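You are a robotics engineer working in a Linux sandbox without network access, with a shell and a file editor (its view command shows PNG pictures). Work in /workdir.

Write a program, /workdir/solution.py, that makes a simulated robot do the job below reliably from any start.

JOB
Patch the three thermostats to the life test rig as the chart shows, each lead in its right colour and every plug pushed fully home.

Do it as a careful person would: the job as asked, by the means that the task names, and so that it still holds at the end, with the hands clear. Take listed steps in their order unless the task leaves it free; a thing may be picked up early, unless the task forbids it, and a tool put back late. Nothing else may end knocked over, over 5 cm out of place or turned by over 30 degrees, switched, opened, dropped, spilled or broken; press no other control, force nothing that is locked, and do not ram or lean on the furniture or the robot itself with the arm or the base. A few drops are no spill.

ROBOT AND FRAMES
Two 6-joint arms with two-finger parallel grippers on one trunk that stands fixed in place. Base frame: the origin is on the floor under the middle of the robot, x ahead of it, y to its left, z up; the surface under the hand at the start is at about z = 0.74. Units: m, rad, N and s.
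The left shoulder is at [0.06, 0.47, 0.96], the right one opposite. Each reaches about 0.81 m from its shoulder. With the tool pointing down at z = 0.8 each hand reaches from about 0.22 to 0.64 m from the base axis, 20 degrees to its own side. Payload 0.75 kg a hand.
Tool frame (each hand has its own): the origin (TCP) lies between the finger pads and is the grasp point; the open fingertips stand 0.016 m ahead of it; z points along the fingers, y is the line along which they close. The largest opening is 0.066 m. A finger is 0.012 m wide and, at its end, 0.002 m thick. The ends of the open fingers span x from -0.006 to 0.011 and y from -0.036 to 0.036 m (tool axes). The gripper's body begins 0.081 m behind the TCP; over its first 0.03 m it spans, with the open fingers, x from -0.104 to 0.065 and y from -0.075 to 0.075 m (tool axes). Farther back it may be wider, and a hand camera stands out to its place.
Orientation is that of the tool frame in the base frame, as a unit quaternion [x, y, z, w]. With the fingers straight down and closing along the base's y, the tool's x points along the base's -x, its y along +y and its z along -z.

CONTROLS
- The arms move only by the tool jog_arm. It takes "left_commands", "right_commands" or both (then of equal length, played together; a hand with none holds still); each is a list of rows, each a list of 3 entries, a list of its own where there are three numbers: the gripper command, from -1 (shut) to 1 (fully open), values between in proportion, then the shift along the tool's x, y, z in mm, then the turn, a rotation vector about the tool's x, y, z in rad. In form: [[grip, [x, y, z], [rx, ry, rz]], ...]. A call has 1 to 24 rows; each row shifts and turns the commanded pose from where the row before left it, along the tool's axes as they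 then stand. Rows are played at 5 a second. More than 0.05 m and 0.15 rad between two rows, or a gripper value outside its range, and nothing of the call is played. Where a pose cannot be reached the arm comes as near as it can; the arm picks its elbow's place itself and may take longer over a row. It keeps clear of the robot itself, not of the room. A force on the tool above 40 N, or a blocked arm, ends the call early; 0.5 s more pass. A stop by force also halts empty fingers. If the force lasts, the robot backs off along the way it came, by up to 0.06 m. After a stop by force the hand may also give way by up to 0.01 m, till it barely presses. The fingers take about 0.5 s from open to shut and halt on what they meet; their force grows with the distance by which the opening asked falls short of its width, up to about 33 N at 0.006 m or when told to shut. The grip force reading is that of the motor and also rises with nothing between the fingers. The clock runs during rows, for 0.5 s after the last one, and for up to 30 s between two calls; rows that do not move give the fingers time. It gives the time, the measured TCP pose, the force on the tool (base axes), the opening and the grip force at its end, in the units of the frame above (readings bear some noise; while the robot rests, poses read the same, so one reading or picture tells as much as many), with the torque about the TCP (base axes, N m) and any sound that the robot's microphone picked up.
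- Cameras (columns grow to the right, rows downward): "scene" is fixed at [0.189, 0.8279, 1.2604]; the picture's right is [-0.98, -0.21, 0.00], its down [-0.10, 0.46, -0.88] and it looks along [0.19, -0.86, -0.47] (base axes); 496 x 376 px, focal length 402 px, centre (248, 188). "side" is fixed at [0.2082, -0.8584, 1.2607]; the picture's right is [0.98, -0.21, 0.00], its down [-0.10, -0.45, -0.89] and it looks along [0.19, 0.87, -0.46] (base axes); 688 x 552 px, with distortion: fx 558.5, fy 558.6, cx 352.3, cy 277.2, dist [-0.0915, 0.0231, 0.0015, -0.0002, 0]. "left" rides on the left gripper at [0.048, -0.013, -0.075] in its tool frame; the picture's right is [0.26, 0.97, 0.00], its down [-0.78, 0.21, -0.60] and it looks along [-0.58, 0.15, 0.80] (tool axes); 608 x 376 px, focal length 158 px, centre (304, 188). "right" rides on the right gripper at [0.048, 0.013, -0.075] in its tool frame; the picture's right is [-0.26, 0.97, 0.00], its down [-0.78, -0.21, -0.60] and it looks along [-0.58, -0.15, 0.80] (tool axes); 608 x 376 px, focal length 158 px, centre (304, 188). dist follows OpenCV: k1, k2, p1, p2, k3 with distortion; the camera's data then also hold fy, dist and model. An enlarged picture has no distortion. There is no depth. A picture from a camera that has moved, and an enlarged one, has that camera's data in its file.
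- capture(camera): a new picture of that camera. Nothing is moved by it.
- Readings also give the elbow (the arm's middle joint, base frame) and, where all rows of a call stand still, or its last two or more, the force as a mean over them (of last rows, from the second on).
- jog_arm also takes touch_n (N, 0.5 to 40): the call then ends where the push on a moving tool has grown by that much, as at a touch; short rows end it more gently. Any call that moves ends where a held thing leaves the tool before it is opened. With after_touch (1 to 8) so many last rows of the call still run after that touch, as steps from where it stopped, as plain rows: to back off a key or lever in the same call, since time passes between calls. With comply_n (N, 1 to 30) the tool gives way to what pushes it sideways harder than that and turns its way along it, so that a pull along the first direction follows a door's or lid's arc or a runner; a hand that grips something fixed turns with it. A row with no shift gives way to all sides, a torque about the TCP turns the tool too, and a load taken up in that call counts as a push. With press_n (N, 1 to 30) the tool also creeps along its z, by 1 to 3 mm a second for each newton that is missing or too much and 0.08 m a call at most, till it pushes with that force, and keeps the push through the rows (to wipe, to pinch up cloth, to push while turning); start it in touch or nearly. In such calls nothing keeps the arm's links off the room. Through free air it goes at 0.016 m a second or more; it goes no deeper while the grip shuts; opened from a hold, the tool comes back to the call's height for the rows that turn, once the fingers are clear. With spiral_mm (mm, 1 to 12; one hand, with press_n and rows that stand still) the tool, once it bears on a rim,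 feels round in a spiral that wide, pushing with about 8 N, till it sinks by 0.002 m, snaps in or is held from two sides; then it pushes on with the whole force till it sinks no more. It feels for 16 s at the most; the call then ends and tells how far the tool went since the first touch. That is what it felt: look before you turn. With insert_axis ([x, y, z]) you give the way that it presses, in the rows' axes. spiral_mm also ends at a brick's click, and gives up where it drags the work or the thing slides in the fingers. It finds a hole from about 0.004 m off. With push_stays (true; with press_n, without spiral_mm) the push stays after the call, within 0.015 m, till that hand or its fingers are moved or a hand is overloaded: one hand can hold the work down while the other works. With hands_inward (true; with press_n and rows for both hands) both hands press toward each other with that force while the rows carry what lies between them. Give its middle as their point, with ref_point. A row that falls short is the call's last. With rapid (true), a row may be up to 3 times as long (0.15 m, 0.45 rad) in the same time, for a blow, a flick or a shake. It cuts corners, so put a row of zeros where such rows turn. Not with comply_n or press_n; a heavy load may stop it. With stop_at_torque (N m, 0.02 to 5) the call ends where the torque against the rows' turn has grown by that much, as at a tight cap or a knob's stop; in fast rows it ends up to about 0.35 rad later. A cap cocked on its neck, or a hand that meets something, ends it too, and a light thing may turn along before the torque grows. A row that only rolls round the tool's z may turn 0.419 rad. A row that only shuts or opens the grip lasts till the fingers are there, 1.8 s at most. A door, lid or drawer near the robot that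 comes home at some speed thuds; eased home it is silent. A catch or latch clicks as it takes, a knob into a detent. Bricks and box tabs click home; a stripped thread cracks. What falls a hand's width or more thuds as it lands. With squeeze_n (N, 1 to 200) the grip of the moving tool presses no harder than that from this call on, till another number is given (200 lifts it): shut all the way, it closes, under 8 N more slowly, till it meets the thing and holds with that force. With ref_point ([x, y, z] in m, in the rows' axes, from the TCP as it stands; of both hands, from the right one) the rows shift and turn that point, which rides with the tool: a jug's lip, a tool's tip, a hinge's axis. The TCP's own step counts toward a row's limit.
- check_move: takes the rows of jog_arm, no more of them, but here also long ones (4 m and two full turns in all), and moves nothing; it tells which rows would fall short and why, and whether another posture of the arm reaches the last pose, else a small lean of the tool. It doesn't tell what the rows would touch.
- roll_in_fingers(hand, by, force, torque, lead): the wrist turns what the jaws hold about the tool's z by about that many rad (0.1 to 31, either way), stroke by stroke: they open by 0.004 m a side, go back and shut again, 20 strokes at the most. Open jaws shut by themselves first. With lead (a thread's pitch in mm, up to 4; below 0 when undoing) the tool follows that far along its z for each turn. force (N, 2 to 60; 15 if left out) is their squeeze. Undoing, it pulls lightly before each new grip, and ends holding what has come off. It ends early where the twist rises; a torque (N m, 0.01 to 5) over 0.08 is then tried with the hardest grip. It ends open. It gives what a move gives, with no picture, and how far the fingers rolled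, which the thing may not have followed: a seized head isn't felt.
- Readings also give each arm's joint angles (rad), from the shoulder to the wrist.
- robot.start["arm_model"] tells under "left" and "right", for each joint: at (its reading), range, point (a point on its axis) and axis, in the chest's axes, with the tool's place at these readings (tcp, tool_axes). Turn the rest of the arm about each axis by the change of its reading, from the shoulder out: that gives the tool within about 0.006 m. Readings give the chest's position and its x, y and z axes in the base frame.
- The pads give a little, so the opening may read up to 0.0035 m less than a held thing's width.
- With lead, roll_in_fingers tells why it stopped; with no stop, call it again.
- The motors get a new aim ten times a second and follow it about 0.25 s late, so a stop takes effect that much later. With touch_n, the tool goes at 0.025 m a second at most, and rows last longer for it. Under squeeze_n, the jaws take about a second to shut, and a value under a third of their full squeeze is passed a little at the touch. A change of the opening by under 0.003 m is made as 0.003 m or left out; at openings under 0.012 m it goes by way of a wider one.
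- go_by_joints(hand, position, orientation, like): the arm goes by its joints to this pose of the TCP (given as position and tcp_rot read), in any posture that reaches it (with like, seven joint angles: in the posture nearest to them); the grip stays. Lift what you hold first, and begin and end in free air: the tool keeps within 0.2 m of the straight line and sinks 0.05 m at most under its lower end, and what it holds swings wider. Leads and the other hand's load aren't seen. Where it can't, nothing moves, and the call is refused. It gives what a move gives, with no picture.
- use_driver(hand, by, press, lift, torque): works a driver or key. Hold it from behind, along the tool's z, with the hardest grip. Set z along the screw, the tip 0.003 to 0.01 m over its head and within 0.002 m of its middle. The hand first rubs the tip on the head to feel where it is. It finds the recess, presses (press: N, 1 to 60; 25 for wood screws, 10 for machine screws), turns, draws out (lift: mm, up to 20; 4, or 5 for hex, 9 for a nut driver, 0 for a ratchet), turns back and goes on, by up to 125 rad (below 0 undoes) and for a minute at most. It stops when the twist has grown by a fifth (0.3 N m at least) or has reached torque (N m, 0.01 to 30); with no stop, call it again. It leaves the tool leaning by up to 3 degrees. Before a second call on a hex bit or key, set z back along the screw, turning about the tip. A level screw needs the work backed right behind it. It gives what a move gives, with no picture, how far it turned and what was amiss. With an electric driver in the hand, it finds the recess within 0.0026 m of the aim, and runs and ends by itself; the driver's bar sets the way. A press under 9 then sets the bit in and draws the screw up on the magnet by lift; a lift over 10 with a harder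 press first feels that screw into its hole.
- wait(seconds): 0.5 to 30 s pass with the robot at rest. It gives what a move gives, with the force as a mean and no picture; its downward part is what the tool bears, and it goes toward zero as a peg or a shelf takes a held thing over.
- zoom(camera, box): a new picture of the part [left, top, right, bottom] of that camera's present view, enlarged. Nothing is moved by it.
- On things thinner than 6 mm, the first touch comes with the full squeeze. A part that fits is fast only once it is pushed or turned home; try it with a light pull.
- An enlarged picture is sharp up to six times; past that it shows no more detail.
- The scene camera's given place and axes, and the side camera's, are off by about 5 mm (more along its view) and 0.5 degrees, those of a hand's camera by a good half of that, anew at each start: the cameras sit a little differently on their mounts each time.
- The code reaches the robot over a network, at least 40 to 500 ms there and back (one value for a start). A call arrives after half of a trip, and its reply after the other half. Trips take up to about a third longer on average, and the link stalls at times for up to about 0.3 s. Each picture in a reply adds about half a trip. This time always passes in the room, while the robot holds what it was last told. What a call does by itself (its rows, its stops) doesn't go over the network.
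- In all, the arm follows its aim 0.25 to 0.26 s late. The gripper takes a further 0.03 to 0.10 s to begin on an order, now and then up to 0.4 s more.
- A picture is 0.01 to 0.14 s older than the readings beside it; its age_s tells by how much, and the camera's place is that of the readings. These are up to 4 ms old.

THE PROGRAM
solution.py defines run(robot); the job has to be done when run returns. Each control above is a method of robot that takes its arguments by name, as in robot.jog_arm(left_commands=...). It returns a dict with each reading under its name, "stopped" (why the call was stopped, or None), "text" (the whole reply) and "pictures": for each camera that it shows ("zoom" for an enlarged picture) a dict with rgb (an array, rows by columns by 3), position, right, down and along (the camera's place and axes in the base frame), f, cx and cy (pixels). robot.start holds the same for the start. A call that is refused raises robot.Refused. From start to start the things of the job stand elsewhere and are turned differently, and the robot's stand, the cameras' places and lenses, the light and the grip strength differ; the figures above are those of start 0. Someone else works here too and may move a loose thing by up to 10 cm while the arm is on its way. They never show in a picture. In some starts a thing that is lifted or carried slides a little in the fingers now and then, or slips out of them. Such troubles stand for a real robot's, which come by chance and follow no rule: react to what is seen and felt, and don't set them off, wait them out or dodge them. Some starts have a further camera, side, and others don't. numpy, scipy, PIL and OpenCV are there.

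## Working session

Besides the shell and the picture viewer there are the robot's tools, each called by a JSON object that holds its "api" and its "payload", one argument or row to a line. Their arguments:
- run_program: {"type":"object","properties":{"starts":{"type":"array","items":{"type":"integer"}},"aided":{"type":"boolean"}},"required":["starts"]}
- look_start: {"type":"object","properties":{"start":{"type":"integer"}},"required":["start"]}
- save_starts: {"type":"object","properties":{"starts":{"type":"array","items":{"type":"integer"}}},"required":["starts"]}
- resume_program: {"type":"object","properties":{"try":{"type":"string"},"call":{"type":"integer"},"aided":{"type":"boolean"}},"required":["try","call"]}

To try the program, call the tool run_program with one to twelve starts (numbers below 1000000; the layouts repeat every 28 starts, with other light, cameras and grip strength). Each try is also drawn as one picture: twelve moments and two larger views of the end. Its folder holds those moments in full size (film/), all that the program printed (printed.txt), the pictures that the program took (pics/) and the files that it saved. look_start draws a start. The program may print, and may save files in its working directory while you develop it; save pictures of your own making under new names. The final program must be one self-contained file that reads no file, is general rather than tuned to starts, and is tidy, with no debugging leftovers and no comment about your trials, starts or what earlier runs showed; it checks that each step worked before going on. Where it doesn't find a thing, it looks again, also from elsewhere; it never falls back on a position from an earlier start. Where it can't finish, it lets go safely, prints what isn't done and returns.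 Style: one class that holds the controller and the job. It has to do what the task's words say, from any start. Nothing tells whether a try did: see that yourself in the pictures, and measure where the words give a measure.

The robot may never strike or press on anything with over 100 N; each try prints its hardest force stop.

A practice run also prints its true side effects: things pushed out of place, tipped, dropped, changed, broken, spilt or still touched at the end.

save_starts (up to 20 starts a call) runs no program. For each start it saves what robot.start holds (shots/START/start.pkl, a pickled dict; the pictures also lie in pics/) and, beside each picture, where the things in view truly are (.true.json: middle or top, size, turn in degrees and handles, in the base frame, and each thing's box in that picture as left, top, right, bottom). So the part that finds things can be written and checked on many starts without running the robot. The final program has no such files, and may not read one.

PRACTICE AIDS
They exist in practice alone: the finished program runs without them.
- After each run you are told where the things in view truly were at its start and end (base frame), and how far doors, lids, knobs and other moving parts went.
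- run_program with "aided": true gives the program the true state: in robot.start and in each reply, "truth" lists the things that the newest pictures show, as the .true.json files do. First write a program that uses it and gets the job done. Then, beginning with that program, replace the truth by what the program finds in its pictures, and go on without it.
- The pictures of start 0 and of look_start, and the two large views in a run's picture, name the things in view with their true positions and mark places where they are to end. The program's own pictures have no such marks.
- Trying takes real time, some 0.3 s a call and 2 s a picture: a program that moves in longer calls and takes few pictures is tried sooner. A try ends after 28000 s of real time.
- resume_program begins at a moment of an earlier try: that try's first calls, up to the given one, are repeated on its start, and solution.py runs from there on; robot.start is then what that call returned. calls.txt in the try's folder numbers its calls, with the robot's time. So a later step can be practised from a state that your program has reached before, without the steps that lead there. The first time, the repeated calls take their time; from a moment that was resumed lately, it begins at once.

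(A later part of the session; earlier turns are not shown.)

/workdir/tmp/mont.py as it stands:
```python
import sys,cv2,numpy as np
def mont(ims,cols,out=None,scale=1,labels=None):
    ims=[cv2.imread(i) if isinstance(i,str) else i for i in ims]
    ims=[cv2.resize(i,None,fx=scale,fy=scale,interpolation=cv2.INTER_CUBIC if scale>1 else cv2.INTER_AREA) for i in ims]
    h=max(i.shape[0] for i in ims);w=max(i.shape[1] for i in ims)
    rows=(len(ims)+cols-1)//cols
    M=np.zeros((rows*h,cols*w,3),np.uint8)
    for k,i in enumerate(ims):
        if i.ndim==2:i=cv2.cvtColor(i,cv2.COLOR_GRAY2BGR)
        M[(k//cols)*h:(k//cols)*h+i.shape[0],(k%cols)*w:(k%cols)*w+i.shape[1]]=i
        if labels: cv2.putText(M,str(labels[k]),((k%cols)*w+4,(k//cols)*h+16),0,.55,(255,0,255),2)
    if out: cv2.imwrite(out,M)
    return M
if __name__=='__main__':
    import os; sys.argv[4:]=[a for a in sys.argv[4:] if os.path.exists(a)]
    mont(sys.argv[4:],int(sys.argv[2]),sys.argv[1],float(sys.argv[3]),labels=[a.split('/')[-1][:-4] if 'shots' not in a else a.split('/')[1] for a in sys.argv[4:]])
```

{"api": "run_program", "payload": {
  "starts": [5600,5601,5604,5606,5607,5609,5610,5611,5612,5614,5615,5616]
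}}

```text
start 5600: the program ran to its end; ended at 1199 s after 1009 calls; force stops 3, the hardest at 40 N; side effects: none; picture: runs/035_start5600/film.png
truly, at the start (base frame, m): red test lead middle [0.367, 0.401, 0.743]; red test plug middle [0.465, 0.383, 0.746], turned -111.0 degrees; red test plug middle [0.452, 0.348, 0.746], turned -111.0 degrees; blue test lead middle [0.304, 0.297, 0.743]; blue test plug middle [0.402, 0.276, 0.746], turned -113.0 degrees; blue test plug middle [0.387, 0.241, 0.746], turned -113.0 degrees; yellow test lead middle [0.381, 0.224, 0.743]; yellow test plug middle [0.478, 0.238, 0.746], turned -123.0 degrees; yellow test plug middle [0.457, 0.206, 0.746], turned -123.0 degrees; red test lead middle [0.358, 0.03, 0.743]; red test plug middle [0.456, 0.009, 0.746], turned -113.0 degrees; red test plug middle [0.441, -0.026, 0.746], turned -113.0 degrees; blue test lead middle [0.306, -0.079, 0.743]; blue test plug middle [0.406, -0.068, 0.746], turned -95.0 degrees; blue test plug middle [0.403, -0.106, 0.746], turned -95.0 degrees; yellow test lead middle [0.368, 0.139, 0.743]
truly, at the end (base frame, m): red test lead middle [0.41, 0.285, 0.761]; red test plug middle [0.504, 0.344, 0.776], turned -90.0 degrees; red test plug middle [0.504, 0.228, 0.776], turned -90.0 degrees; blue test lead middle [0.415, 0.231, 0.759]; blue test plug middle [0.504, 0.308, 0.776], turned -90.0 degrees; blue test plug middle [0.504, 0.192, 0.776], turned -90.0 degrees; yellow test lead middle [0.416, 0.208, 0.756]; yellow test plug middle [0.504, 0.272, 0.776], turned -90.0 degrees; yellow test plug middle [0.504, 0.156, 0.776], turned -90.0 degrees; red test lead middle [0.411, 0.036, 0.758]; red test plug middle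 [0.504, 0.094, 0.776], turned -90.0 degrees; red test plug middle [0.504, -0.022, 0.776], turned -90.0 degrees; blue test lead middle [0.407, -0.017, 0.76]; blue test plug middle [0.503, 0.022, 0.776], turned -90.0 degrees; blue test plug middle [0.504, -0.058, 0.776], turned -90.0 degrees; yellow test lead middle [0.425, -0.018, 0.766]

start 5601: the program ran to its end; ended at 1087 s after 919 calls; force stops 4, the hardest at 46 N; side effects: none; picture: runs/035_start5601/film.png
truly, at the start (base frame, m): red test lead middle [0.339, 0.228, 0.743]; red test plug middle [0.403, 0.297, 0.746], turned -63.0 degrees; red test plug middle [0.437, 0.27, 0.746], turned -55.0 degrees; blue test lead middle [0.355, 0.188, 0.744]; blue test plug middle [0.459, 0.191, 0.746], turned -94.0 degrees; blue test plug middle [0.446, 0.169, 0.746], turned -89.0 degrees; yellow test lead middle [0.334, 0.136, 0.743]; yellow test plug middle [0.434, 0.13, 0.746], turned -105.0 degrees; yellow test plug middle [0.424, 0.093, 0.746], turned -105.0 degrees; red test lead middle [0.355, -0.03, 0.743]; red test plug middle [0.455, -0.023, 0.746], turned -97.0 degrees; red test plug middle [0.45, -0.061, 0.746], turned -97.0 degrees; blue test lead middle [0.339, -0.096, 0.743]; blue test plug middle [0.44, -0.1, 0.746], turned -103.0 degrees; blue test plug middle [0.43, -0.137, 0.746], turned -103.0 degrees; yellow test lead middle [0.326, 0.05, 0.743]
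truly, at the end (base frame, m): red test lead middle [0.41, 0.235, 0.763]; red test plug middle [0.504, 0.294, 0.776], turned -90.0 degrees; red test plug middle [0.504, 0.178, 0.776], turned -90.0 degrees; blue test lead middle [0.411, 0.192, 0.76]; blue test plug middle [0.504, 0.258, 0.776], turned -90.0 degrees; blue test plug middle [0.504, 0.142, 0.776], turned -90.0 degrees; yellow test lead middle [0.411, 0.175, 0.761]; yellow test plug middle [0.504, 0.222, 0.776], turned -90.0 degrees; yellow test plug middle [0.504, 0.106, 0.776], turned -90.0 degrees; red test lead middle [0.411, -0.018, 0.76]; red test plug middle [0.504, 0.044, 0.776], turned -90.0 degrees; red test plug middle [0.504, -0.072, 0.776], turned -90.0 degrees; blue test lead middle [0.418, -0.281, 0.777]; blue test plug middle [0.503, -0.206, 0.776], turned -90.0 degrees; blue test plug middle [0.504, -0.358, 0.776], turned -91.0 degrees; yellow test lead middle [0.42, -0.048, 0.765]

start 5604: the program ran to its end; ended at 1267 s after 1002 calls; force stops 0; side effects: none; picture: runs/035_start5604/film.png
truly, at the start (base frame, m): red test lead middle [0.288, 0.306, 0.743]; red test plug middle [0.383, 0.339, 0.746], turned -82.0 degrees; red test plug middle [0.389, 0.301, 0.746], turned -82.0 degrees; blue test lead middle [0.388, 0.263, 0.743]; blue test plug middle [0.48, 0.306, 0.746], turned -76.0 degrees; blue test plug middle [0.489, 0.269, 0.746], turned -76.0 degrees; yellow test lead middle [0.266, 0.15, 0.743]; yellow test plug middle [0.362, 0.177, 0.746], turned -86.0 degrees; yellow test plug middle [0.365, 0.139, 0.746], turned -86.0 degrees; red test lead middle [0.384, 0.005, 0.743]; red test plug middle [0.478, 0.019, 0.746], turned -93.0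 degrees; red test plug middle [0.487, -0.014, 0.746], turned -91.0 degrees; blue test lead middle [0.346, -0.043, 0.743]; blue test plug middle [0.445, -0.066, 0.746], turned -115.0 degrees; blue test plug middle [0.428, -0.1, 0.746], turned -116.0 degrees; yellow test lead middle [0.406, 0.076, 0.743]
truly, at the end (base frame, m): red test lead middle [0.412, 0.276, 0.761]; red test plug middle [0.504, 0.344, 0.776], turned -90.0 degrees; red test plug middle [0.504, 0.228, 0.776], turned -90.0 degrees; blue test lead middle [0.412, 0.258, 0.76]; blue test plug middle [0.504, 0.308, 0.776], turned -90.0 degrees; blue test plug middle [0.504, 0.192, 0.776], turned -90.0 degrees; yellow test lead middle [0.41, 0.213, 0.762]; yellow test plug middle [0.504, 0.272, 0.776], turned -90.0 degrees; yellow test plug middle [0.503, 0.156, 0.776], turned -90.0 degrees; red test lead middle [0.411, 0.027, 0.761]; red test plug middle [0.504, 0.094, 0.776], turned -90.0 degrees; red test plug middle [0.503, -0.022, 0.776], turned -90.0 degrees; blue test lead middle [0.408, -0.02, 0.759]; blue test plug middle [0.504, 0.022, 0.776], turned -90.0 degrees; blue test plug middle [0.504, -0.058, 0.776], turned -90.0 degrees; yellow test lead middle [0.433, 0.009, 0.767]

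start 5606: the program ran to its end; ended at 1434 s after 1169 calls; force stops 4, the hardest at 40 N; side effects: none; picture: runs/035_start5606/film.png
truly, at the start (base frame, m): red test lead middle [0.314, 0.361, 0.743]; red test plug middle [0.408, 0.324, 0.746], turned -122.0 degrees; red test plug middle [0.387, 0.292, 0.746], turned -122.0 degrees; blue test lead middle [0.367, 0.271, 0.743]; blue test plug middle [0.46, 0.232, 0.746], turned -125.0 degrees; blue test plug middle [0.439, 0.201, 0.746], turned -125.0 degrees; yellow test lead middle [0.341, 0.121, 0.743]; yellow test plug middle [0.435, 0.154, 0.746], turned -82.0 degrees; yellow test plug middle [0.441, 0.117, 0.746], turned -82.0 degrees; red test lead middle [0.312, -0.054, 0.746]; red test plug middle [0.411, -0.032, 0.747], turned -86.0 degrees; red test plug middle [0.41, -0.073, 0.746], turned -92.0 degrees; blue test lead middle [0.386, -0.066, 0.743]; blue test plug middle [0.483, -0.092, 0.746], turned -115.0 degrees; blue test plug middle [0.467, -0.127, 0.746], turned -117.0 degrees; yellow test lead middle [0.382, -0.003, 0.744]
truly, at the end (base frame, m): red test lead middle [0.411, 0.235, 0.759]; red test plug middle [0.504, 0.294, 0.776], turned -90.0 degrees; red test plug middle [0.504, 0.178, 0.776], turned -90.0 degrees; blue test lead middle [0.439, 0.221, 0.807]; blue test plug middle [0.504, 0.258, 0.776], turned -90.0 degrees; blue test plug middle [0.504, 0.142, 0.776], turned -91.0 degrees; yellow test lead middle [0.41, 0.164, 0.761]; yellow test plug middle [0.504, 0.222, 0.776], turned -90.0 degrees; yellow test plug middle [0.504, 0.106, 0.776], turned -90.0 degrees; red test lead middle [0.482, 0.012, 0.771]; red test plug middle [0.503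, 0.044, 0.776], turned 108.0 degrees; red test plug middle [0.504, -0.072, 0.776], turned -74.0 degrees; blue test lead middle [0.412, -0.066, 0.756]; blue test plug middle [0.504, -0.028, 0.776], turned -90.0 degrees; blue test plug middle [0.504, -0.108, 0.776], turned -90.0 degrees; yellow test lead middle [0.417, -0.052, 0.761]

start 5607: the program ran to its end; ended at 1111 s after 900 calls; force stops 2, the hardest at 40 N; side effects: none; picture: runs/035_start5607/film.png
truly, at the start (base frame, m): red test lead middle [0.274, 0.219, 0.743]; red test plug middle [0.367, 0.257, 0.746], turned -78.0 degrees; red test plug middle [0.375, 0.22, 0.746], turned -78.0 degrees; blue test lead middle [0.389, 0.208, 0.743]; blue test plug middle [0.487, 0.227, 0.746], turned -117.0 degrees; blue test plug middle [0.47, 0.193, 0.746], turned -117.0 degrees; yellow test lead middle [0.318, 0.058, 0.743]; yellow test plug middle [0.409, 0.099, 0.746], turned -77.0 degrees; yellow test plug middle [0.418, 0.062, 0.746], turned -77.0 degrees; red test lead middle [0.364, -0.129, 0.743]; red test plug middle [0.458, -0.095, 0.746], turned -81.0 degrees; red test plug middle [0.464, -0.133, 0.746], turned -81.0 degrees; blue test lead middle [0.317, -0.209, 0.743]; blue test plug middle [0.411, -0.172, 0.746], turned -79.0 degrees; blue test plug middle [0.418, -0.209, 0.746], turned -79.0 degrees; yellow test lead middle [0.351, -0.044, 0.743]
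truly, at the end (base frame, m): red test lead middle [0.416, 0.165, 0.762]; red test plug middle [0.504, 0.244, 0.776], turned -90.0 degrees; red test plug middle [0.504, 0.128, 0.776], turned -90.0 degrees; blue test lead middle [0.415, 0.14, 0.76]; blue test plug middle [0.504, 0.208, 0.776], turned -90.0 degrees; blue test plug middle [0.504, 0.092, 0.776], turned -90.0 degrees; yellow test lead middle [0.41, 0.114, 0.764]; yellow test plug middle [0.504, 0.172, 0.776], turned -90.0 degrees; yellow test plug middle [0.504, 0.056, 0.776], turned -90.0 degrees; red test lead middle [0.422, -0.089, 0.758]; red test plug middle [0.504, -0.006, 0.776], turned -90.0 degrees; red test plug middle [0.504, -0.122, 0.776], turned -90.0 degrees; blue test lead middle [0.408, -0.118, 0.761]; blue test plug middle [0.504, -0.078, 0.776], turned -90.0 degrees; blue test plug middle [0.504, -0.158, 0.776], turned -90.0 degrees; yellow test lead middle [0.42, -0.116, 0.761]

start 5609: the program ran to its end; ended at 1136 s after 907 calls; force stops 3, the hardest at 40 N; side effects: none; picture: runs/035_start5609/film.png
truly, at the start (base frame, m): red test lead middle [0.432, 0.187, 0.743]; red test plug middle [0.498, 0.262, 0.746], turned -52.0 degrees; red test plug middle [0.521, 0.232, 0.746], turned -52.0 degrees; blue test lead middle [0.302, 0.176, 0.743]; blue test plug middle [0.402, 0.159, 0.746], turned -111.0 degrees; blue test plug middle [0.386, 0.123, 0.746], turned -110.0 degrees; yellow test lead middle [0.352, 0.068, 0.743]; yellow test plug middle [0.451, 0.085, 0.746], turned -92.0 degrees; yellow test plug middle [0.45, 0.047, 0.746], turned -92.0 degrees; red test lead middle [0.385, -0.076, 0.743]; red test plug middle [0.485, -0.07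, 0.746], turned -98.0 degrees; red test plug middle [0.48, -0.108, 0.746], turned -98.0 degrees; blue test lead middle [0.343, -0.161, 0.743]; blue test plug middle [0.443, -0.164, 0.746], turned -103.0 degrees; blue test plug middle [0.435, -0.201, 0.746], turned -103.0 degrees; yellow test lead middle [0.381, -0.011, 0.743]
truly, at the end (base frame, m): red test lead middle [0.461, 0.185, 0.759]; red test plug middle [0.554, 0.244, 0.776], turned -90.0 degrees; red test plug middle [0.554, 0.128, 0.776], turned -90.0 degrees; blue test lead middle [0.461, 0.152, 0.761]; blue test plug middle [0.554, 0.208, 0.776], turned -90.0 degrees; blue test plug middle [0.554, 0.092, 0.776], turned -90.0 degrees; yellow test lead middle [0.461, 0.114, 0.76]; yellow test plug middle [0.554, 0.172, 0.776], turned -90.0 degrees; yellow test plug middle [0.554, 0.056, 0.776], turned -90.0 degrees; red test lead middle [0.461, -0.067, 0.759]; red test plug middle [0.554, -0.006, 0.776], turned -89.0 degrees; red test plug middle [0.554, -0.122, 0.776], turned -90.0 degrees; blue test lead middle [0.458, -0.117, 0.759]; blue test plug middle [0.554, -0.078, 0.776], turned -90.0 degrees; blue test plug middle [0.554, -0.158, 0.776], turned -90.0 degrees; yellow test lead middle [0.464, -0.112, 0.764]

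start 5610: the program ran to its end; ended at 1072 s after 794 calls; force stops 2, the hardest at 40 N; side effects: none; picture: runs/035_start5610/film.png
truly, at the start (base frame, m): red test lead middle [0.261, 0.234, 0.743]; red test plug middle [0.36, 0.247, 0.746], turned -94.0 degrees; red test plug middle [0.358, 0.209, 0.746], turned -94.0 degrees; blue test lead middle [0.354, 0.154, 0.743]; blue test plug middle [0.449, 0.187, 0.746], turned -82.0 degrees; blue test plug middle [0.454, 0.149, 0.746], turned -82.0 degrees; yellow test lead middle [0.314, 0.066, 0.743]; yellow test plug middle [0.408, 0.101, 0.746], turned -81.0 degrees; yellow test plug middle [0.414, 0.063, 0.746], turned -81.0 degrees; red test lead middle [0.359, -0.067, 0.743]; red test plug middle [0.458, -0.083, 0.746], turned -110.0 degrees; red test plug middle [0.445, -0.119, 0.746], turned -110.0 degrees; blue test lead middle [0.304, -0.236, 0.744]; blue test plug middle [0.372, -0.163, 0.746], turned -55.0 degrees; blue test plug middle [0.395, -0.194, 0.746], turned -54.0 degrees; yellow test lead middle [0.31, -0.023, 0.744]
truly, at the end (base frame, m): red test lead middle [0.41, 0.185, 0.762]; red test plug middle [0.504, 0.244, 0.776], turned -90.0 degrees; red test plug middle [0.504, 0.128, 0.776], turned -90.0 degrees; blue test lead middle [0.41, 0.15, 0.76]; blue test plug middle [0.504, 0.208, 0.776], turned -90.0 degrees; blue test plug middle [0.504, 0.092, 0.776], turned -90.0 degrees; yellow test lead middle [0.41, 0.113, 0.76]; yellow test plug middle [0.504, 0.172, 0.776], turned -90.0 degrees; yellow test plug middle [0.504, 0.056, 0.776], turned -90.0 degrees; red test lead middle [0.411, -0.067, 0.76]; red test plug middle [0.504, -0.006,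 0.776], turned -90.0 degrees; red test plug middle [0.504, -0.122, 0.776], turned -90.0 degrees; blue test lead middle [0.407, -0.117, 0.764]; blue test plug middle [0.504, -0.078, 0.776], turned -90.0 degrees; blue test plug middle [0.504, -0.158, 0.776], turned -90.0 degrees; yellow test lead middle [0.421, -0.098, 0.764]

start 5611: the program ran to its end; ended at 1089 s after 816 calls; force stops 2, the hardest at 40 N; side effects: none; picture: runs/035_start5611/film.png
truly, at the start (base frame, m): red test lead middle [0.332, 0.383, 0.743]; red test plug middle [0.432, 0.395, 0.746], turned -94.0 degrees; red test plug middle [0.429, 0.357, 0.746], turned -94.0 degrees; blue test lead middle [0.304, 0.265, 0.743]; blue test plug middle [0.403, 0.278, 0.746], turned -93.0 degrees; blue test plug middle [0.401, 0.24, 0.746], turned -93.0 degrees; yellow test lead middle [0.363, 0.114, 0.743]; yellow test plug middle [0.427, 0.191, 0.746], turned -51.0 degrees; yellow test plug middle [0.451, 0.162, 0.746], turned -51.0 degrees; red test lead middle [0.378, -0.025, 0.743]; red test plug middle [0.472, 0.009, 0.746], turned -82.0 degrees; red test plug middle [0.478, -0.029, 0.746], turned -82.0 degrees; blue test lead middle [0.29, -0.118, 0.743]; blue test plug middle [0.375, -0.064, 0.746], turned -69.0 degrees; blue test plug middle [0.388, -0.099, 0.746], turned -69.0 degrees; yellow test lead middle [0.381, 0.046, 0.743]
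truly, at the end (base frame, m): red test lead middle [0.41, 0.285, 0.762]; red test plug middle [0.504, 0.344, 0.776], turned -90.0 degrees; red test plug middle [0.504, 0.228, 0.776], turned -90.0 degrees; blue test lead middle [0.41, 0.25, 0.76]; blue test plug middle [0.504, 0.308, 0.776], turned -90.0 degrees; blue test plug middle [0.504, 0.192, 0.776], turned -90.0 degrees; yellow test lead middle [0.41, 0.214, 0.761]; yellow test plug middle [0.504, 0.272, 0.776], turned -90.0 degrees; yellow test plug middle [0.504, 0.156, 0.776], turned -90.0 degrees; red test lead middle [0.414, 0.025, 0.76]; red test plug middle [0.504, 0.094, 0.776], turned -90.0 degrees; red test plug middle [0.504, -0.022, 0.776], turned -89.0 degrees; blue test lead middle [0.407, -0.017, 0.763]; blue test plug middle [0.504, 0.022, 0.776], turned -90.0 degrees; blue test plug middle [0.504, -0.058, 0.776], turned -91.0 degrees; yellow test lead middle [0.416, -0.008, 0.762]

start 5612: the program ran to its end; ended at 1451 s after 955 calls; force stops 7, the hardest at 40 N; side effects: none; picture: runs/035_start5612/film.png
truly, at the start (base frame, m): red test lead middle [0.289, 0.185, 0.743]; red test plug middle [0.388, 0.198, 0.746], turned -94.0 degrees; red test plug middle [0.386, 0.16, 0.746], turned -94.0 degrees; blue test lead middle [0.425, 0.264, 0.743]; blue test plug middle [0.523, 0.24, 0.746], turned -115.0 degrees; blue test plug middle [0.507, 0.206, 0.746], turned -115.0 degrees; yellow test lead middle [0.375, 0.108, 0.743]; yellow test plug middle [0.474, 0.123, 0.746], turned -93.0 degrees; yellow test plug middle [0.473, 0.085, 0.746], turned -93.0 degrees; red test lead middle [0.387, -0.023, 0.743]; red test plug middle [0.488, -0.03, 0.746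], turned -106.0 degrees; red test plug middle [0.477, -0.067, 0.746], turned -106.0 degrees; blue test lead middle [0.39, -0.09, 0.743]; blue test plug middle [0.487, -0.116, 0.746], turned -116.0 degrees; blue test plug middle [0.47, -0.15, 0.746], turned -116.0 degrees; yellow test lead middle [0.331, 0.035, 0.743]
truly, at the end (base frame, m): red test lead middle [0.46, 0.235, 0.762]; red test plug middle [0.554, 0.294, 0.776], turned -90.0 degrees; red test plug middle [0.554, 0.178, 0.776], turned -89.0 degrees; blue test lead middle [0.46, 0.201, 0.76]; blue test plug middle [0.554, 0.258, 0.776], turned -90.0 degrees; blue test plug middle [0.554, 0.142, 0.776], turned -90.0 degrees; yellow test lead middle [0.46, 0.163, 0.761]; yellow test plug middle [0.554, 0.222, 0.776], turned -90.0 degrees; yellow test plug middle [0.554, 0.106, 0.776], turned -90.0 degrees; red test lead middle [0.461, -0.015, 0.759]; red test plug middle [0.554, 0.044, 0.776], turned -90.0 degrees; red test plug middle [0.554, -0.072, 0.776], turned -90.0 degrees; blue test lead middle [0.458, -0.068, 0.759]; blue test plug middle [0.554, -0.028, 0.776], turned -89.0 degrees; blue test plug middle [0.554, -0.108, 0.776], turned -90.0 degrees; yellow test lead middle [0.475, -0.069, 0.768]

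start 5614: the program ran to its end; ended at 1146 s after 906 calls; force stops 3, the hardest at 40 N; side effects: none; picture: runs/035_start5614/film.png
truly, at the start (base frame, m): red test lead middle [0.439, 0.352, 0.743]; red test plug middle [0.537, 0.334, 0.746], turned -111.0 degrees; red test plug middle [0.524, 0.299, 0.746], turned -111.0 degrees; blue test lead middle [0.321, 0.15, 0.743]; blue test plug middle [0.396, 0.217, 0.746], turned -59.0 degrees; blue test plug middle [0.416, 0.185, 0.746], turned -59.0 degrees; yellow test lead middle [0.405, 0.155, 0.747]; yellow test plug middle [0.504, 0.17, 0.746], turned -94.0 degrees; yellow test plug middle [0.501, 0.132, 0.746], turned -94.0 degrees; red test lead middle [0.438, -0.015, 0.748]; red test plug middle [0.536, -0.031, 0.746], turned -111.0 degrees; red test plug middle [0.522, -0.067, 0.746], turned -111.0 degrees; blue test lead middle [0.365, -0.115, 0.743]; blue test plug middle [0.466, -0.12, 0.746], turned -104.0 degrees; blue test plug middle [0.457, -0.157, 0.746], turned -104.0 degrees; yellow test lead middle [0.364, -0.012, 0.743]
truly, at the end (base frame, m): red test lead middle [0.461, 0.238, 0.758]; red test plug middle [0.553, 0.294, 0.776], turned -90.0 degrees; red test plug middle [0.554, 0.178, 0.776], turned -90.0 degrees; blue test lead middle [0.46, 0.2, 0.762]; blue test plug middle [0.554, 0.258, 0.776], turned -90.0 degrees; blue test plug middle [0.554, 0.142, 0.776], turned -90.0 degrees; yellow test lead middle [0.461, 0.161, 0.766]; yellow test plug middle [0.554, 0.222, 0.776], turned -90.0 degrees; yellow test plug middle [0.554, 0.106, 0.776], turned -90.0 degrees; red test lead middle [0.461, -0.017, 0.76]; red test plug middle [0.554, 0.044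, 0.776], turned -90.0 degrees; red test plug middle [0.554, -0.072, 0.776], turned -90.0 degrees; blue test lead middle [0.458, -0.07, 0.759]; blue test plug middle [0.554, -0.028, 0.776], turned -89.0 degrees; blue test plug middle [0.554, -0.108, 0.776], turned -90.0 degrees; yellow test lead middle [0.465, -0.064, 0.764]

start 5615: the program ran to its end; ended at 1703 s after 1239 calls; force stops 10, the hardest at 65 N; side effects: none; picture: runs/035_start5615/film.png
truly, at the start (base frame, m): red test lead middle [0.307, 0.291, 0.743]; red test plug middle [0.405, 0.313, 0.746], turned -89.0 degrees; red test plug middle [0.406, 0.275, 0.746], turned -89.0 degrees; blue test lead middle [0.29, 0.228, 0.743]; blue test plug middle [0.389, 0.21, 0.746], turned -111.0 degrees; blue test plug middle [0.375, 0.175, 0.746], turned -111.0 degrees; yellow test lead middle [0.39, 0.166, 0.743]; yellow test plug middle [0.489, 0.153, 0.746], turned -109.0 degrees; yellow test plug middle [0.478, 0.117, 0.746], turned -109.0 degrees; red test lead middle [0.384, -0.018, 0.743]; red test plug middle [0.484, -0.025, 0.746], turned -105.0 degrees; red test plug middle [0.474, -0.062, 0.746], turned -105.0 degrees; blue test lead middle [0.287, -0.151, 0.744]; blue test plug middle [0.373, -0.099, 0.746], turned -71.0 degrees; blue test plug middle [0.386, -0.135, 0.746], turned -70.0 degrees; yellow test lead middle [0.378, 0.045, 0.743]
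truly, at the end (base frame, m): red test lead middle [0.411, 0.226, 0.762]; red test plug middle [0.504, 0.294, 0.776], turned -90.0 degrees; red test plug middle [0.504, 0.178, 0.776], turned -90.0 degrees; blue test lead middle [0.409, 0.2, 0.759]; blue test plug middle [0.501, 0.258, 0.776], turned -90.0 degrees; blue test plug middle [0.503, 0.142, 0.776], turned -90.0 degrees; yellow test lead middle [0.472, 0.202, 0.769]; yellow test plug middle [0.504, 0.223, 0.776], turned -92.0 degrees; yellow test plug middle [0.504, 0.106, 0.776], turned -90.0 degrees; red test lead middle [0.411, -0.014, 0.759]; red test plug middle [0.504, 0.044, 0.776], turned -90.0 degrees; red test plug middle [0.504, -0.072, 0.776], turned -90.0 degrees; blue test lead middle [0.408, -0.068, 0.759]; blue test plug middle [0.504, -0.028, 0.776], turned -90.0 degrees; blue test plug middle [0.504, -0.108, 0.776], turned -90.0 degrees; yellow test lead middle [0.421, -0.067, 0.767]

start 5616: the program ran to its end; ended at 1139 s after 966 calls; force stops 2, the hardest at 40 N; side effects: none; picture: runs/035_start5616/film.png
truly, at the start (base frame, m): red test lead middle [0.289, 0.303, 0.743]; red test plug middle [0.389, 0.309, 0.746], turned -98.0 degrees; red test plug middle [0.384, 0.271, 0.746], turned -98.0 degrees; blue test lead middle [0.268, 0.176, 0.743]; blue test plug middle [0.365, 0.204, 0.746], turned -85.0 degrees; blue test plug middle [0.368, 0.166, 0.746], turned -85.0 degrees; yellow test lead middle [0.316, 0.081, 0.743]; yellow test plug middle [0.406, 0.126, 0.746], turned -74.0 degrees; yellow test plug middle [0.416, 0.089, 0.746], turned -74.0 degrees; red test lead middle [0.358, -0.016, 0.744]; red test plug middle [0.457, -0.035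, 0.746], turned -113.0 degrees; red test plug middle [0.441, -0.068, 0.746], turned -108.0 degrees; blue test lead middle [0.359, -0.135, 0.743]; blue test plug middle [0.458, -0.123, 0.746], turned -94.0 degrees; blue test plug middle [0.456, -0.161, 0.746], turned -94.0 degrees; yellow test lead middle [0.342, 0.017, 0.743]
truly, at the end (base frame, m): red test lead middle [0.411, 0.236, 0.759]; red test plug middle [0.504, 0.294, 0.776], turned -90.0 degrees; red test plug middle [0.504, 0.178, 0.776], turned -90.0 degrees; blue test lead middle [0.411, 0.205, 0.761]; blue test plug middle [0.504, 0.258, 0.776], turned -90.0 degrees; blue test plug middle [0.504, 0.142, 0.776], turned -90.0 degrees; yellow test lead middle [0.41, 0.163, 0.762]; yellow test plug middle [0.504, 0.222, 0.776], turned -89.0 degrees; yellow test plug middle [0.504, 0.106, 0.776], turned -90.0 degrees; red test lead middle [0.418, 0.008, 0.758]; red test plug middle [0.504, 0.044, 0.776], turned -91.0 degrees; red test plug middle [0.503, -0.072, 0.776], turned -90.0 degrees; blue test lead middle [0.408, -0.066, 0.759]; blue test plug middle [0.504, -0.028, 0.776], turned -90.0 degrees; blue test plug middle [0.504, -0.108, 0.776], turned -90.0 degrees; yellow test lead middle [0.418, -0.066, 0.765]
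```

```bash
cd /workdir; for d in runs/035_start*; do echo "$d: $(cat $d/printed.txt)"; done; ls runs/035_start5606 runs/035_start5606/film; ls runs/035_start5606/pics | wc -l; ls runs/035_start5606/pics | tail -6; tail -5 runs/035_start5606/calls.txt | cut -c1-200
```

```text
runs/035_start5600: 
runs/035_start5601: 
runs/035_start5604: 
runs/035_start5606: 
runs/035_start5607: 
runs/035_start5609: 
runs/035_start5610: 
runs/035_start5611: 
runs/035_start5612: 
runs/035_start5614: 
runs/035_start5615: 
runs/035_start5616: 
runs/035_start5606:
calls.txt
film
film.png
pics
printed.txt
solution.py

runs/035_start5606/film:
00_0s.png
01_52s.png
02_86s.png
03_138s.png
04_220s.png
05_350s.png
06_483s.png
07_662s.png
08_816s.png
09_1008s.png
10_1178s.png
11_1434s.png
534
983_zoom.json
983_zoom.png
996_zoom.json
996_zoom.png
998_zoom.json
998_zoom.png
1165 1429.8 s zoom
1166 1431.3 s jog_arm
1167 1431.4 s zoom
1168 1432.7 s jog_arm
1169 1434.3 s jog_arm
```

View /workdir/runs/035_start5606/film.png

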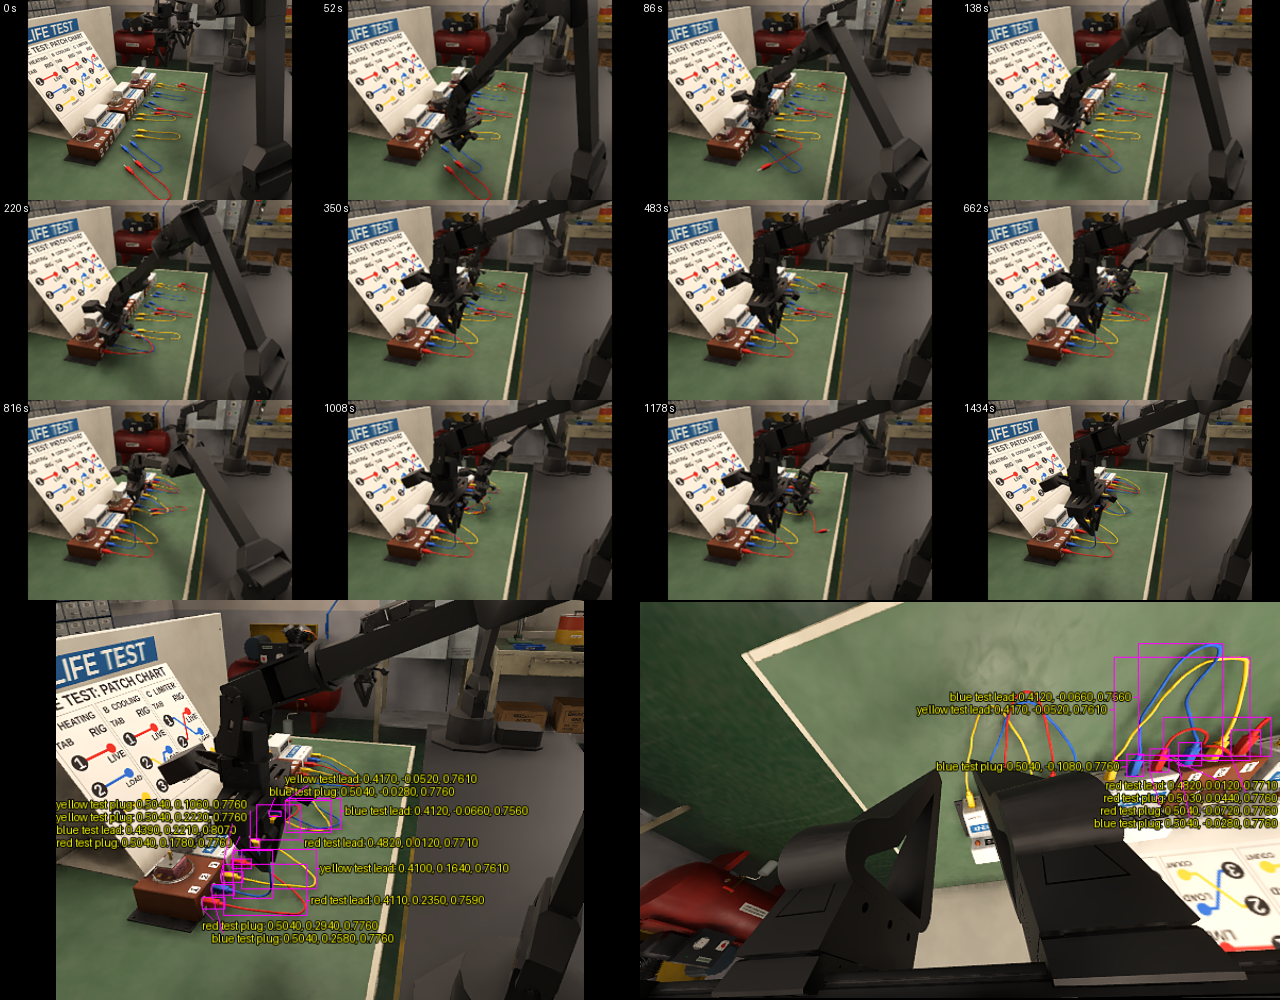

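```bash
cd /workdir; d=runs/035_start5615; ls $d/pics/*.png | xargs -n1 basename | sed 's/_zoom.png//' | sort -n | tail -60 | tr '\n' ' '; grep -v "s jog_arm$\|s zoom$" $d/calls.txt | cut -c1-120 | tail -45 | tr '\n' ';'
```

```text
1008 1010 1014 1022 1027 1042 1044 1046 1048 1051 1055 1064 1069 1083 1097 1099 1101 1117 1132 1148 1163 1165 1167 1182 1184 1186 1188 1190 1204 1208 1210 1212 1214 1216 1218 1220 1222 1224 1226 1234 1238 1240 1255 1271 1273 1275 1277 1279 1281 1283 1287 1289 1291 1293 1295 1297 1299 1301 1303 1305 96 121.1 s go_by_joints;139 179.5 s go_by_joints;177 226.9 s go_by_joints;215 274.8 s go_by_joints;260 337.3 s go_by_joints;272 353.0 s go_by_joints;288 379.3 s go_by_joints;303 403.7 s go_by_joints;319 430.2 s go_by_joints;391 537.6 s go_by_joints;428 587.7 s go_by_joints;470 645.4 s go_by_joints;509 697.3 s go_by_joints;548 747.9 s go_by_joints;587 795.8 s go_by_joints;656 883.6 s go_by_joints;693 934.3 s go_by_joints;758 1024.7 s go_by_joints;802 1085.8 s go_by_joints;839 1135.5 s go_by_joints;897 1219.6 s go_by_joints;975 1329.3 s go_by_joints;1029 1405.5 s go_by_joints;1049 1438.8 s go_by_joints;1063 1461.0 s go_by_joints;1079 1487.2 s go_by_joints;1094 1510.8 s go_by_joints;1112 1537.2 s go_by_joints;1134 1565.1 s go_by_joints;1184 1630.6 s go_by_joints;1200 1658.8 s go_by_joints;
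```

View /workdir/runs/035_start5615/film.png

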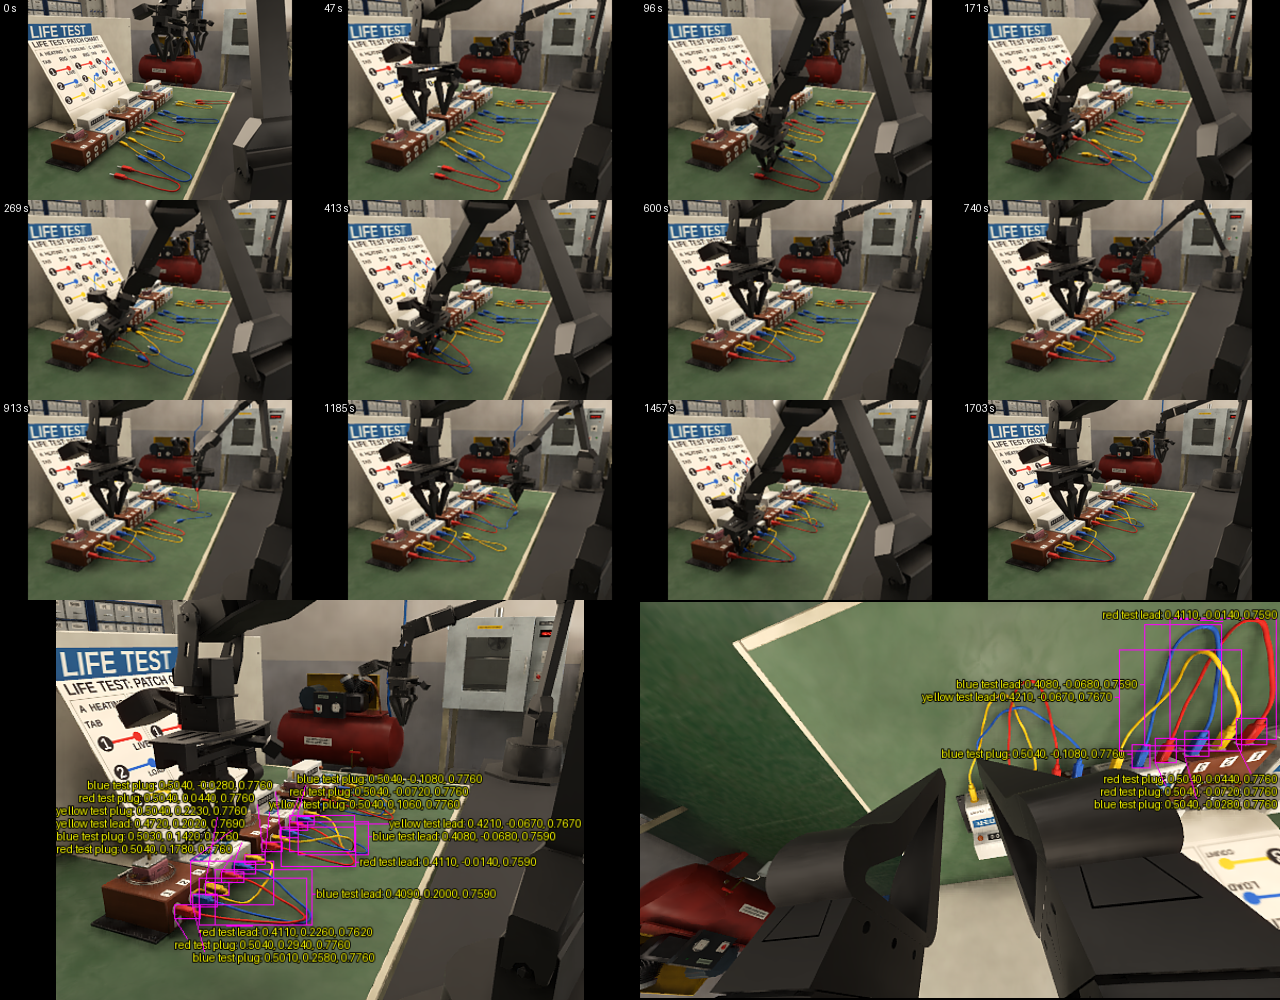

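```bash
cd /workdir; d=runs/035_start5615/pics; python3 tmp/mont.py tmp/m.png 4 0.62 $(for n in 1097 1099 1101 1117 1132 1148 1163 1165 1167 1182 1184 1186 1188 1190 1204 1208 1238 1240 1255 1271; do echo $d/${n}_zoom.png; done); grep "zoom" runs/035_start5615/calls.txt | tail -48 | awk '{printf "%s ",$1}'
```

```text
1005 1018 1032 1034 1036 1052 1066 1082 1097 1099 1101 1115 1117 1119 1121 1123 1137 1141 1143 1145 1147 1149 1151 1153 1155 1157 1159 1167 1171 1173 1187 1203 1205 1207 1209 1211 1213 1215 1219 1221 1223 1225 1227 1229 1231 1233 1235 1237 
```

View /workdir/tmp/m.png

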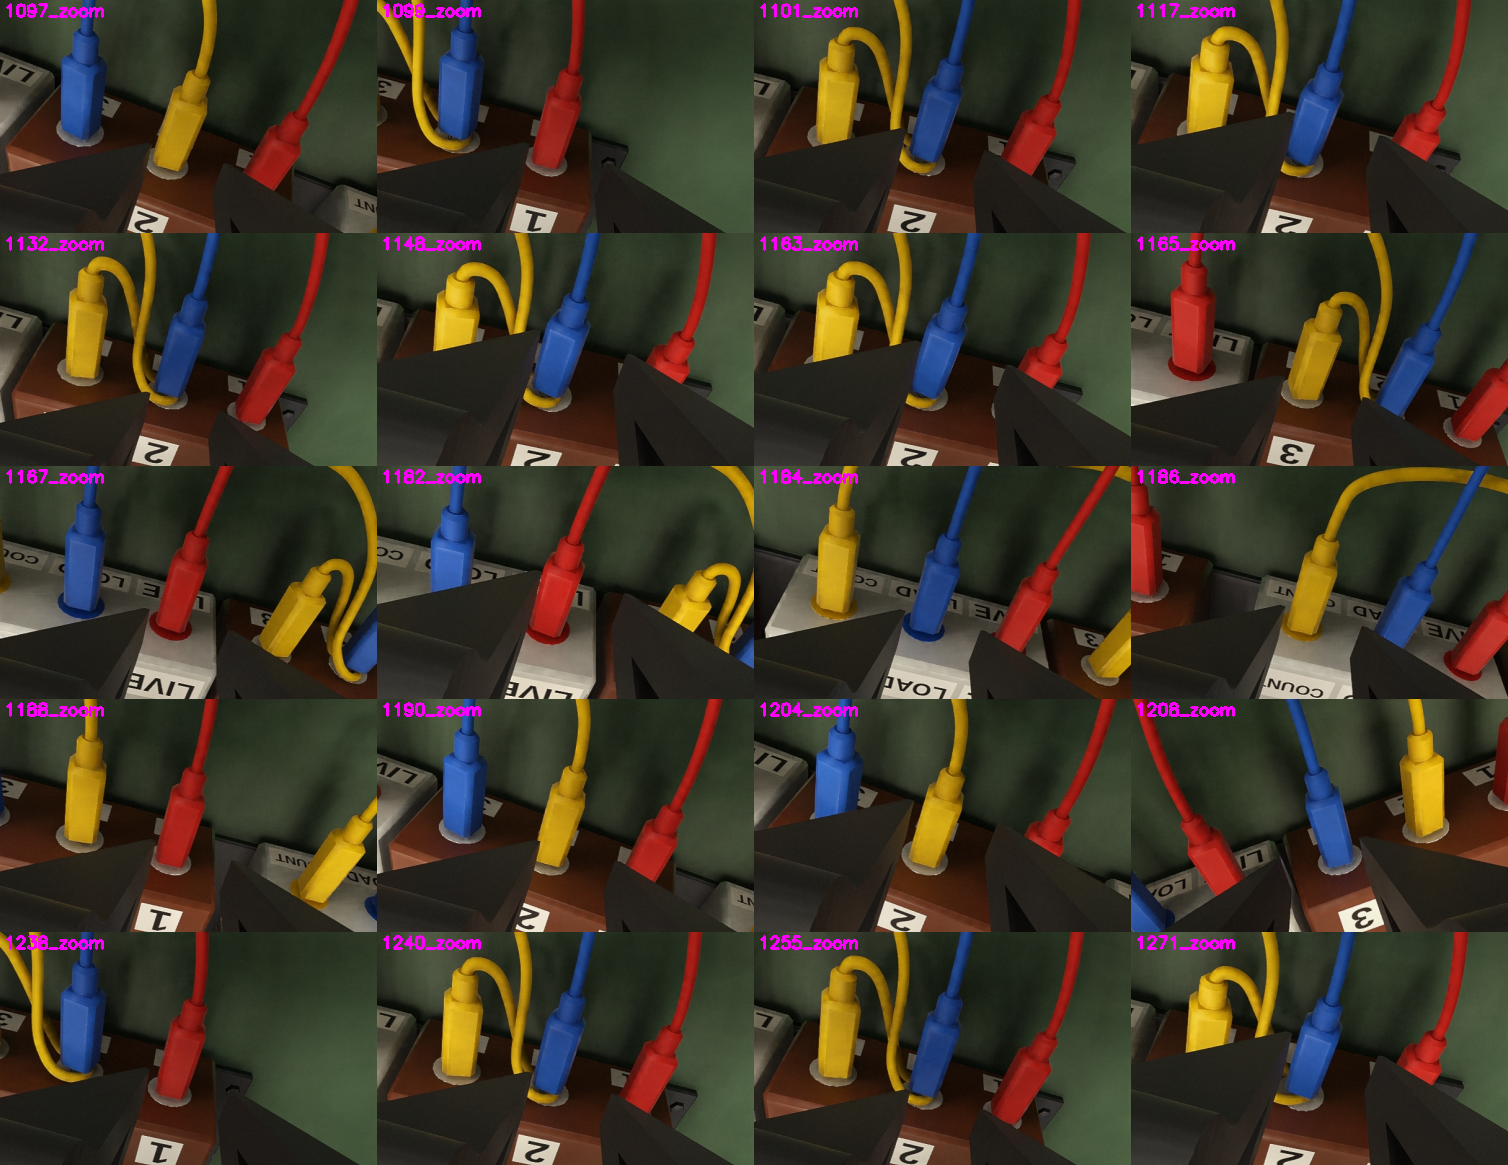

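```bash
cd /workdir; d=runs/035_start5615/pics; L=$(ls $d/*_zoom.png | xargs -n1 basename | sed 's/_zoom.png//' | sort -n | awk '$1+0>205 && $1+0<282'); echo $L; python3 tmp/mont.py tmp/m.png 4 0.62 $(for n in $L; do echo $d/${n}_zoom.png; done)
```

```text
211 213 215 217 220 224 231 237 252 254 256 259 261 265 273 278
```

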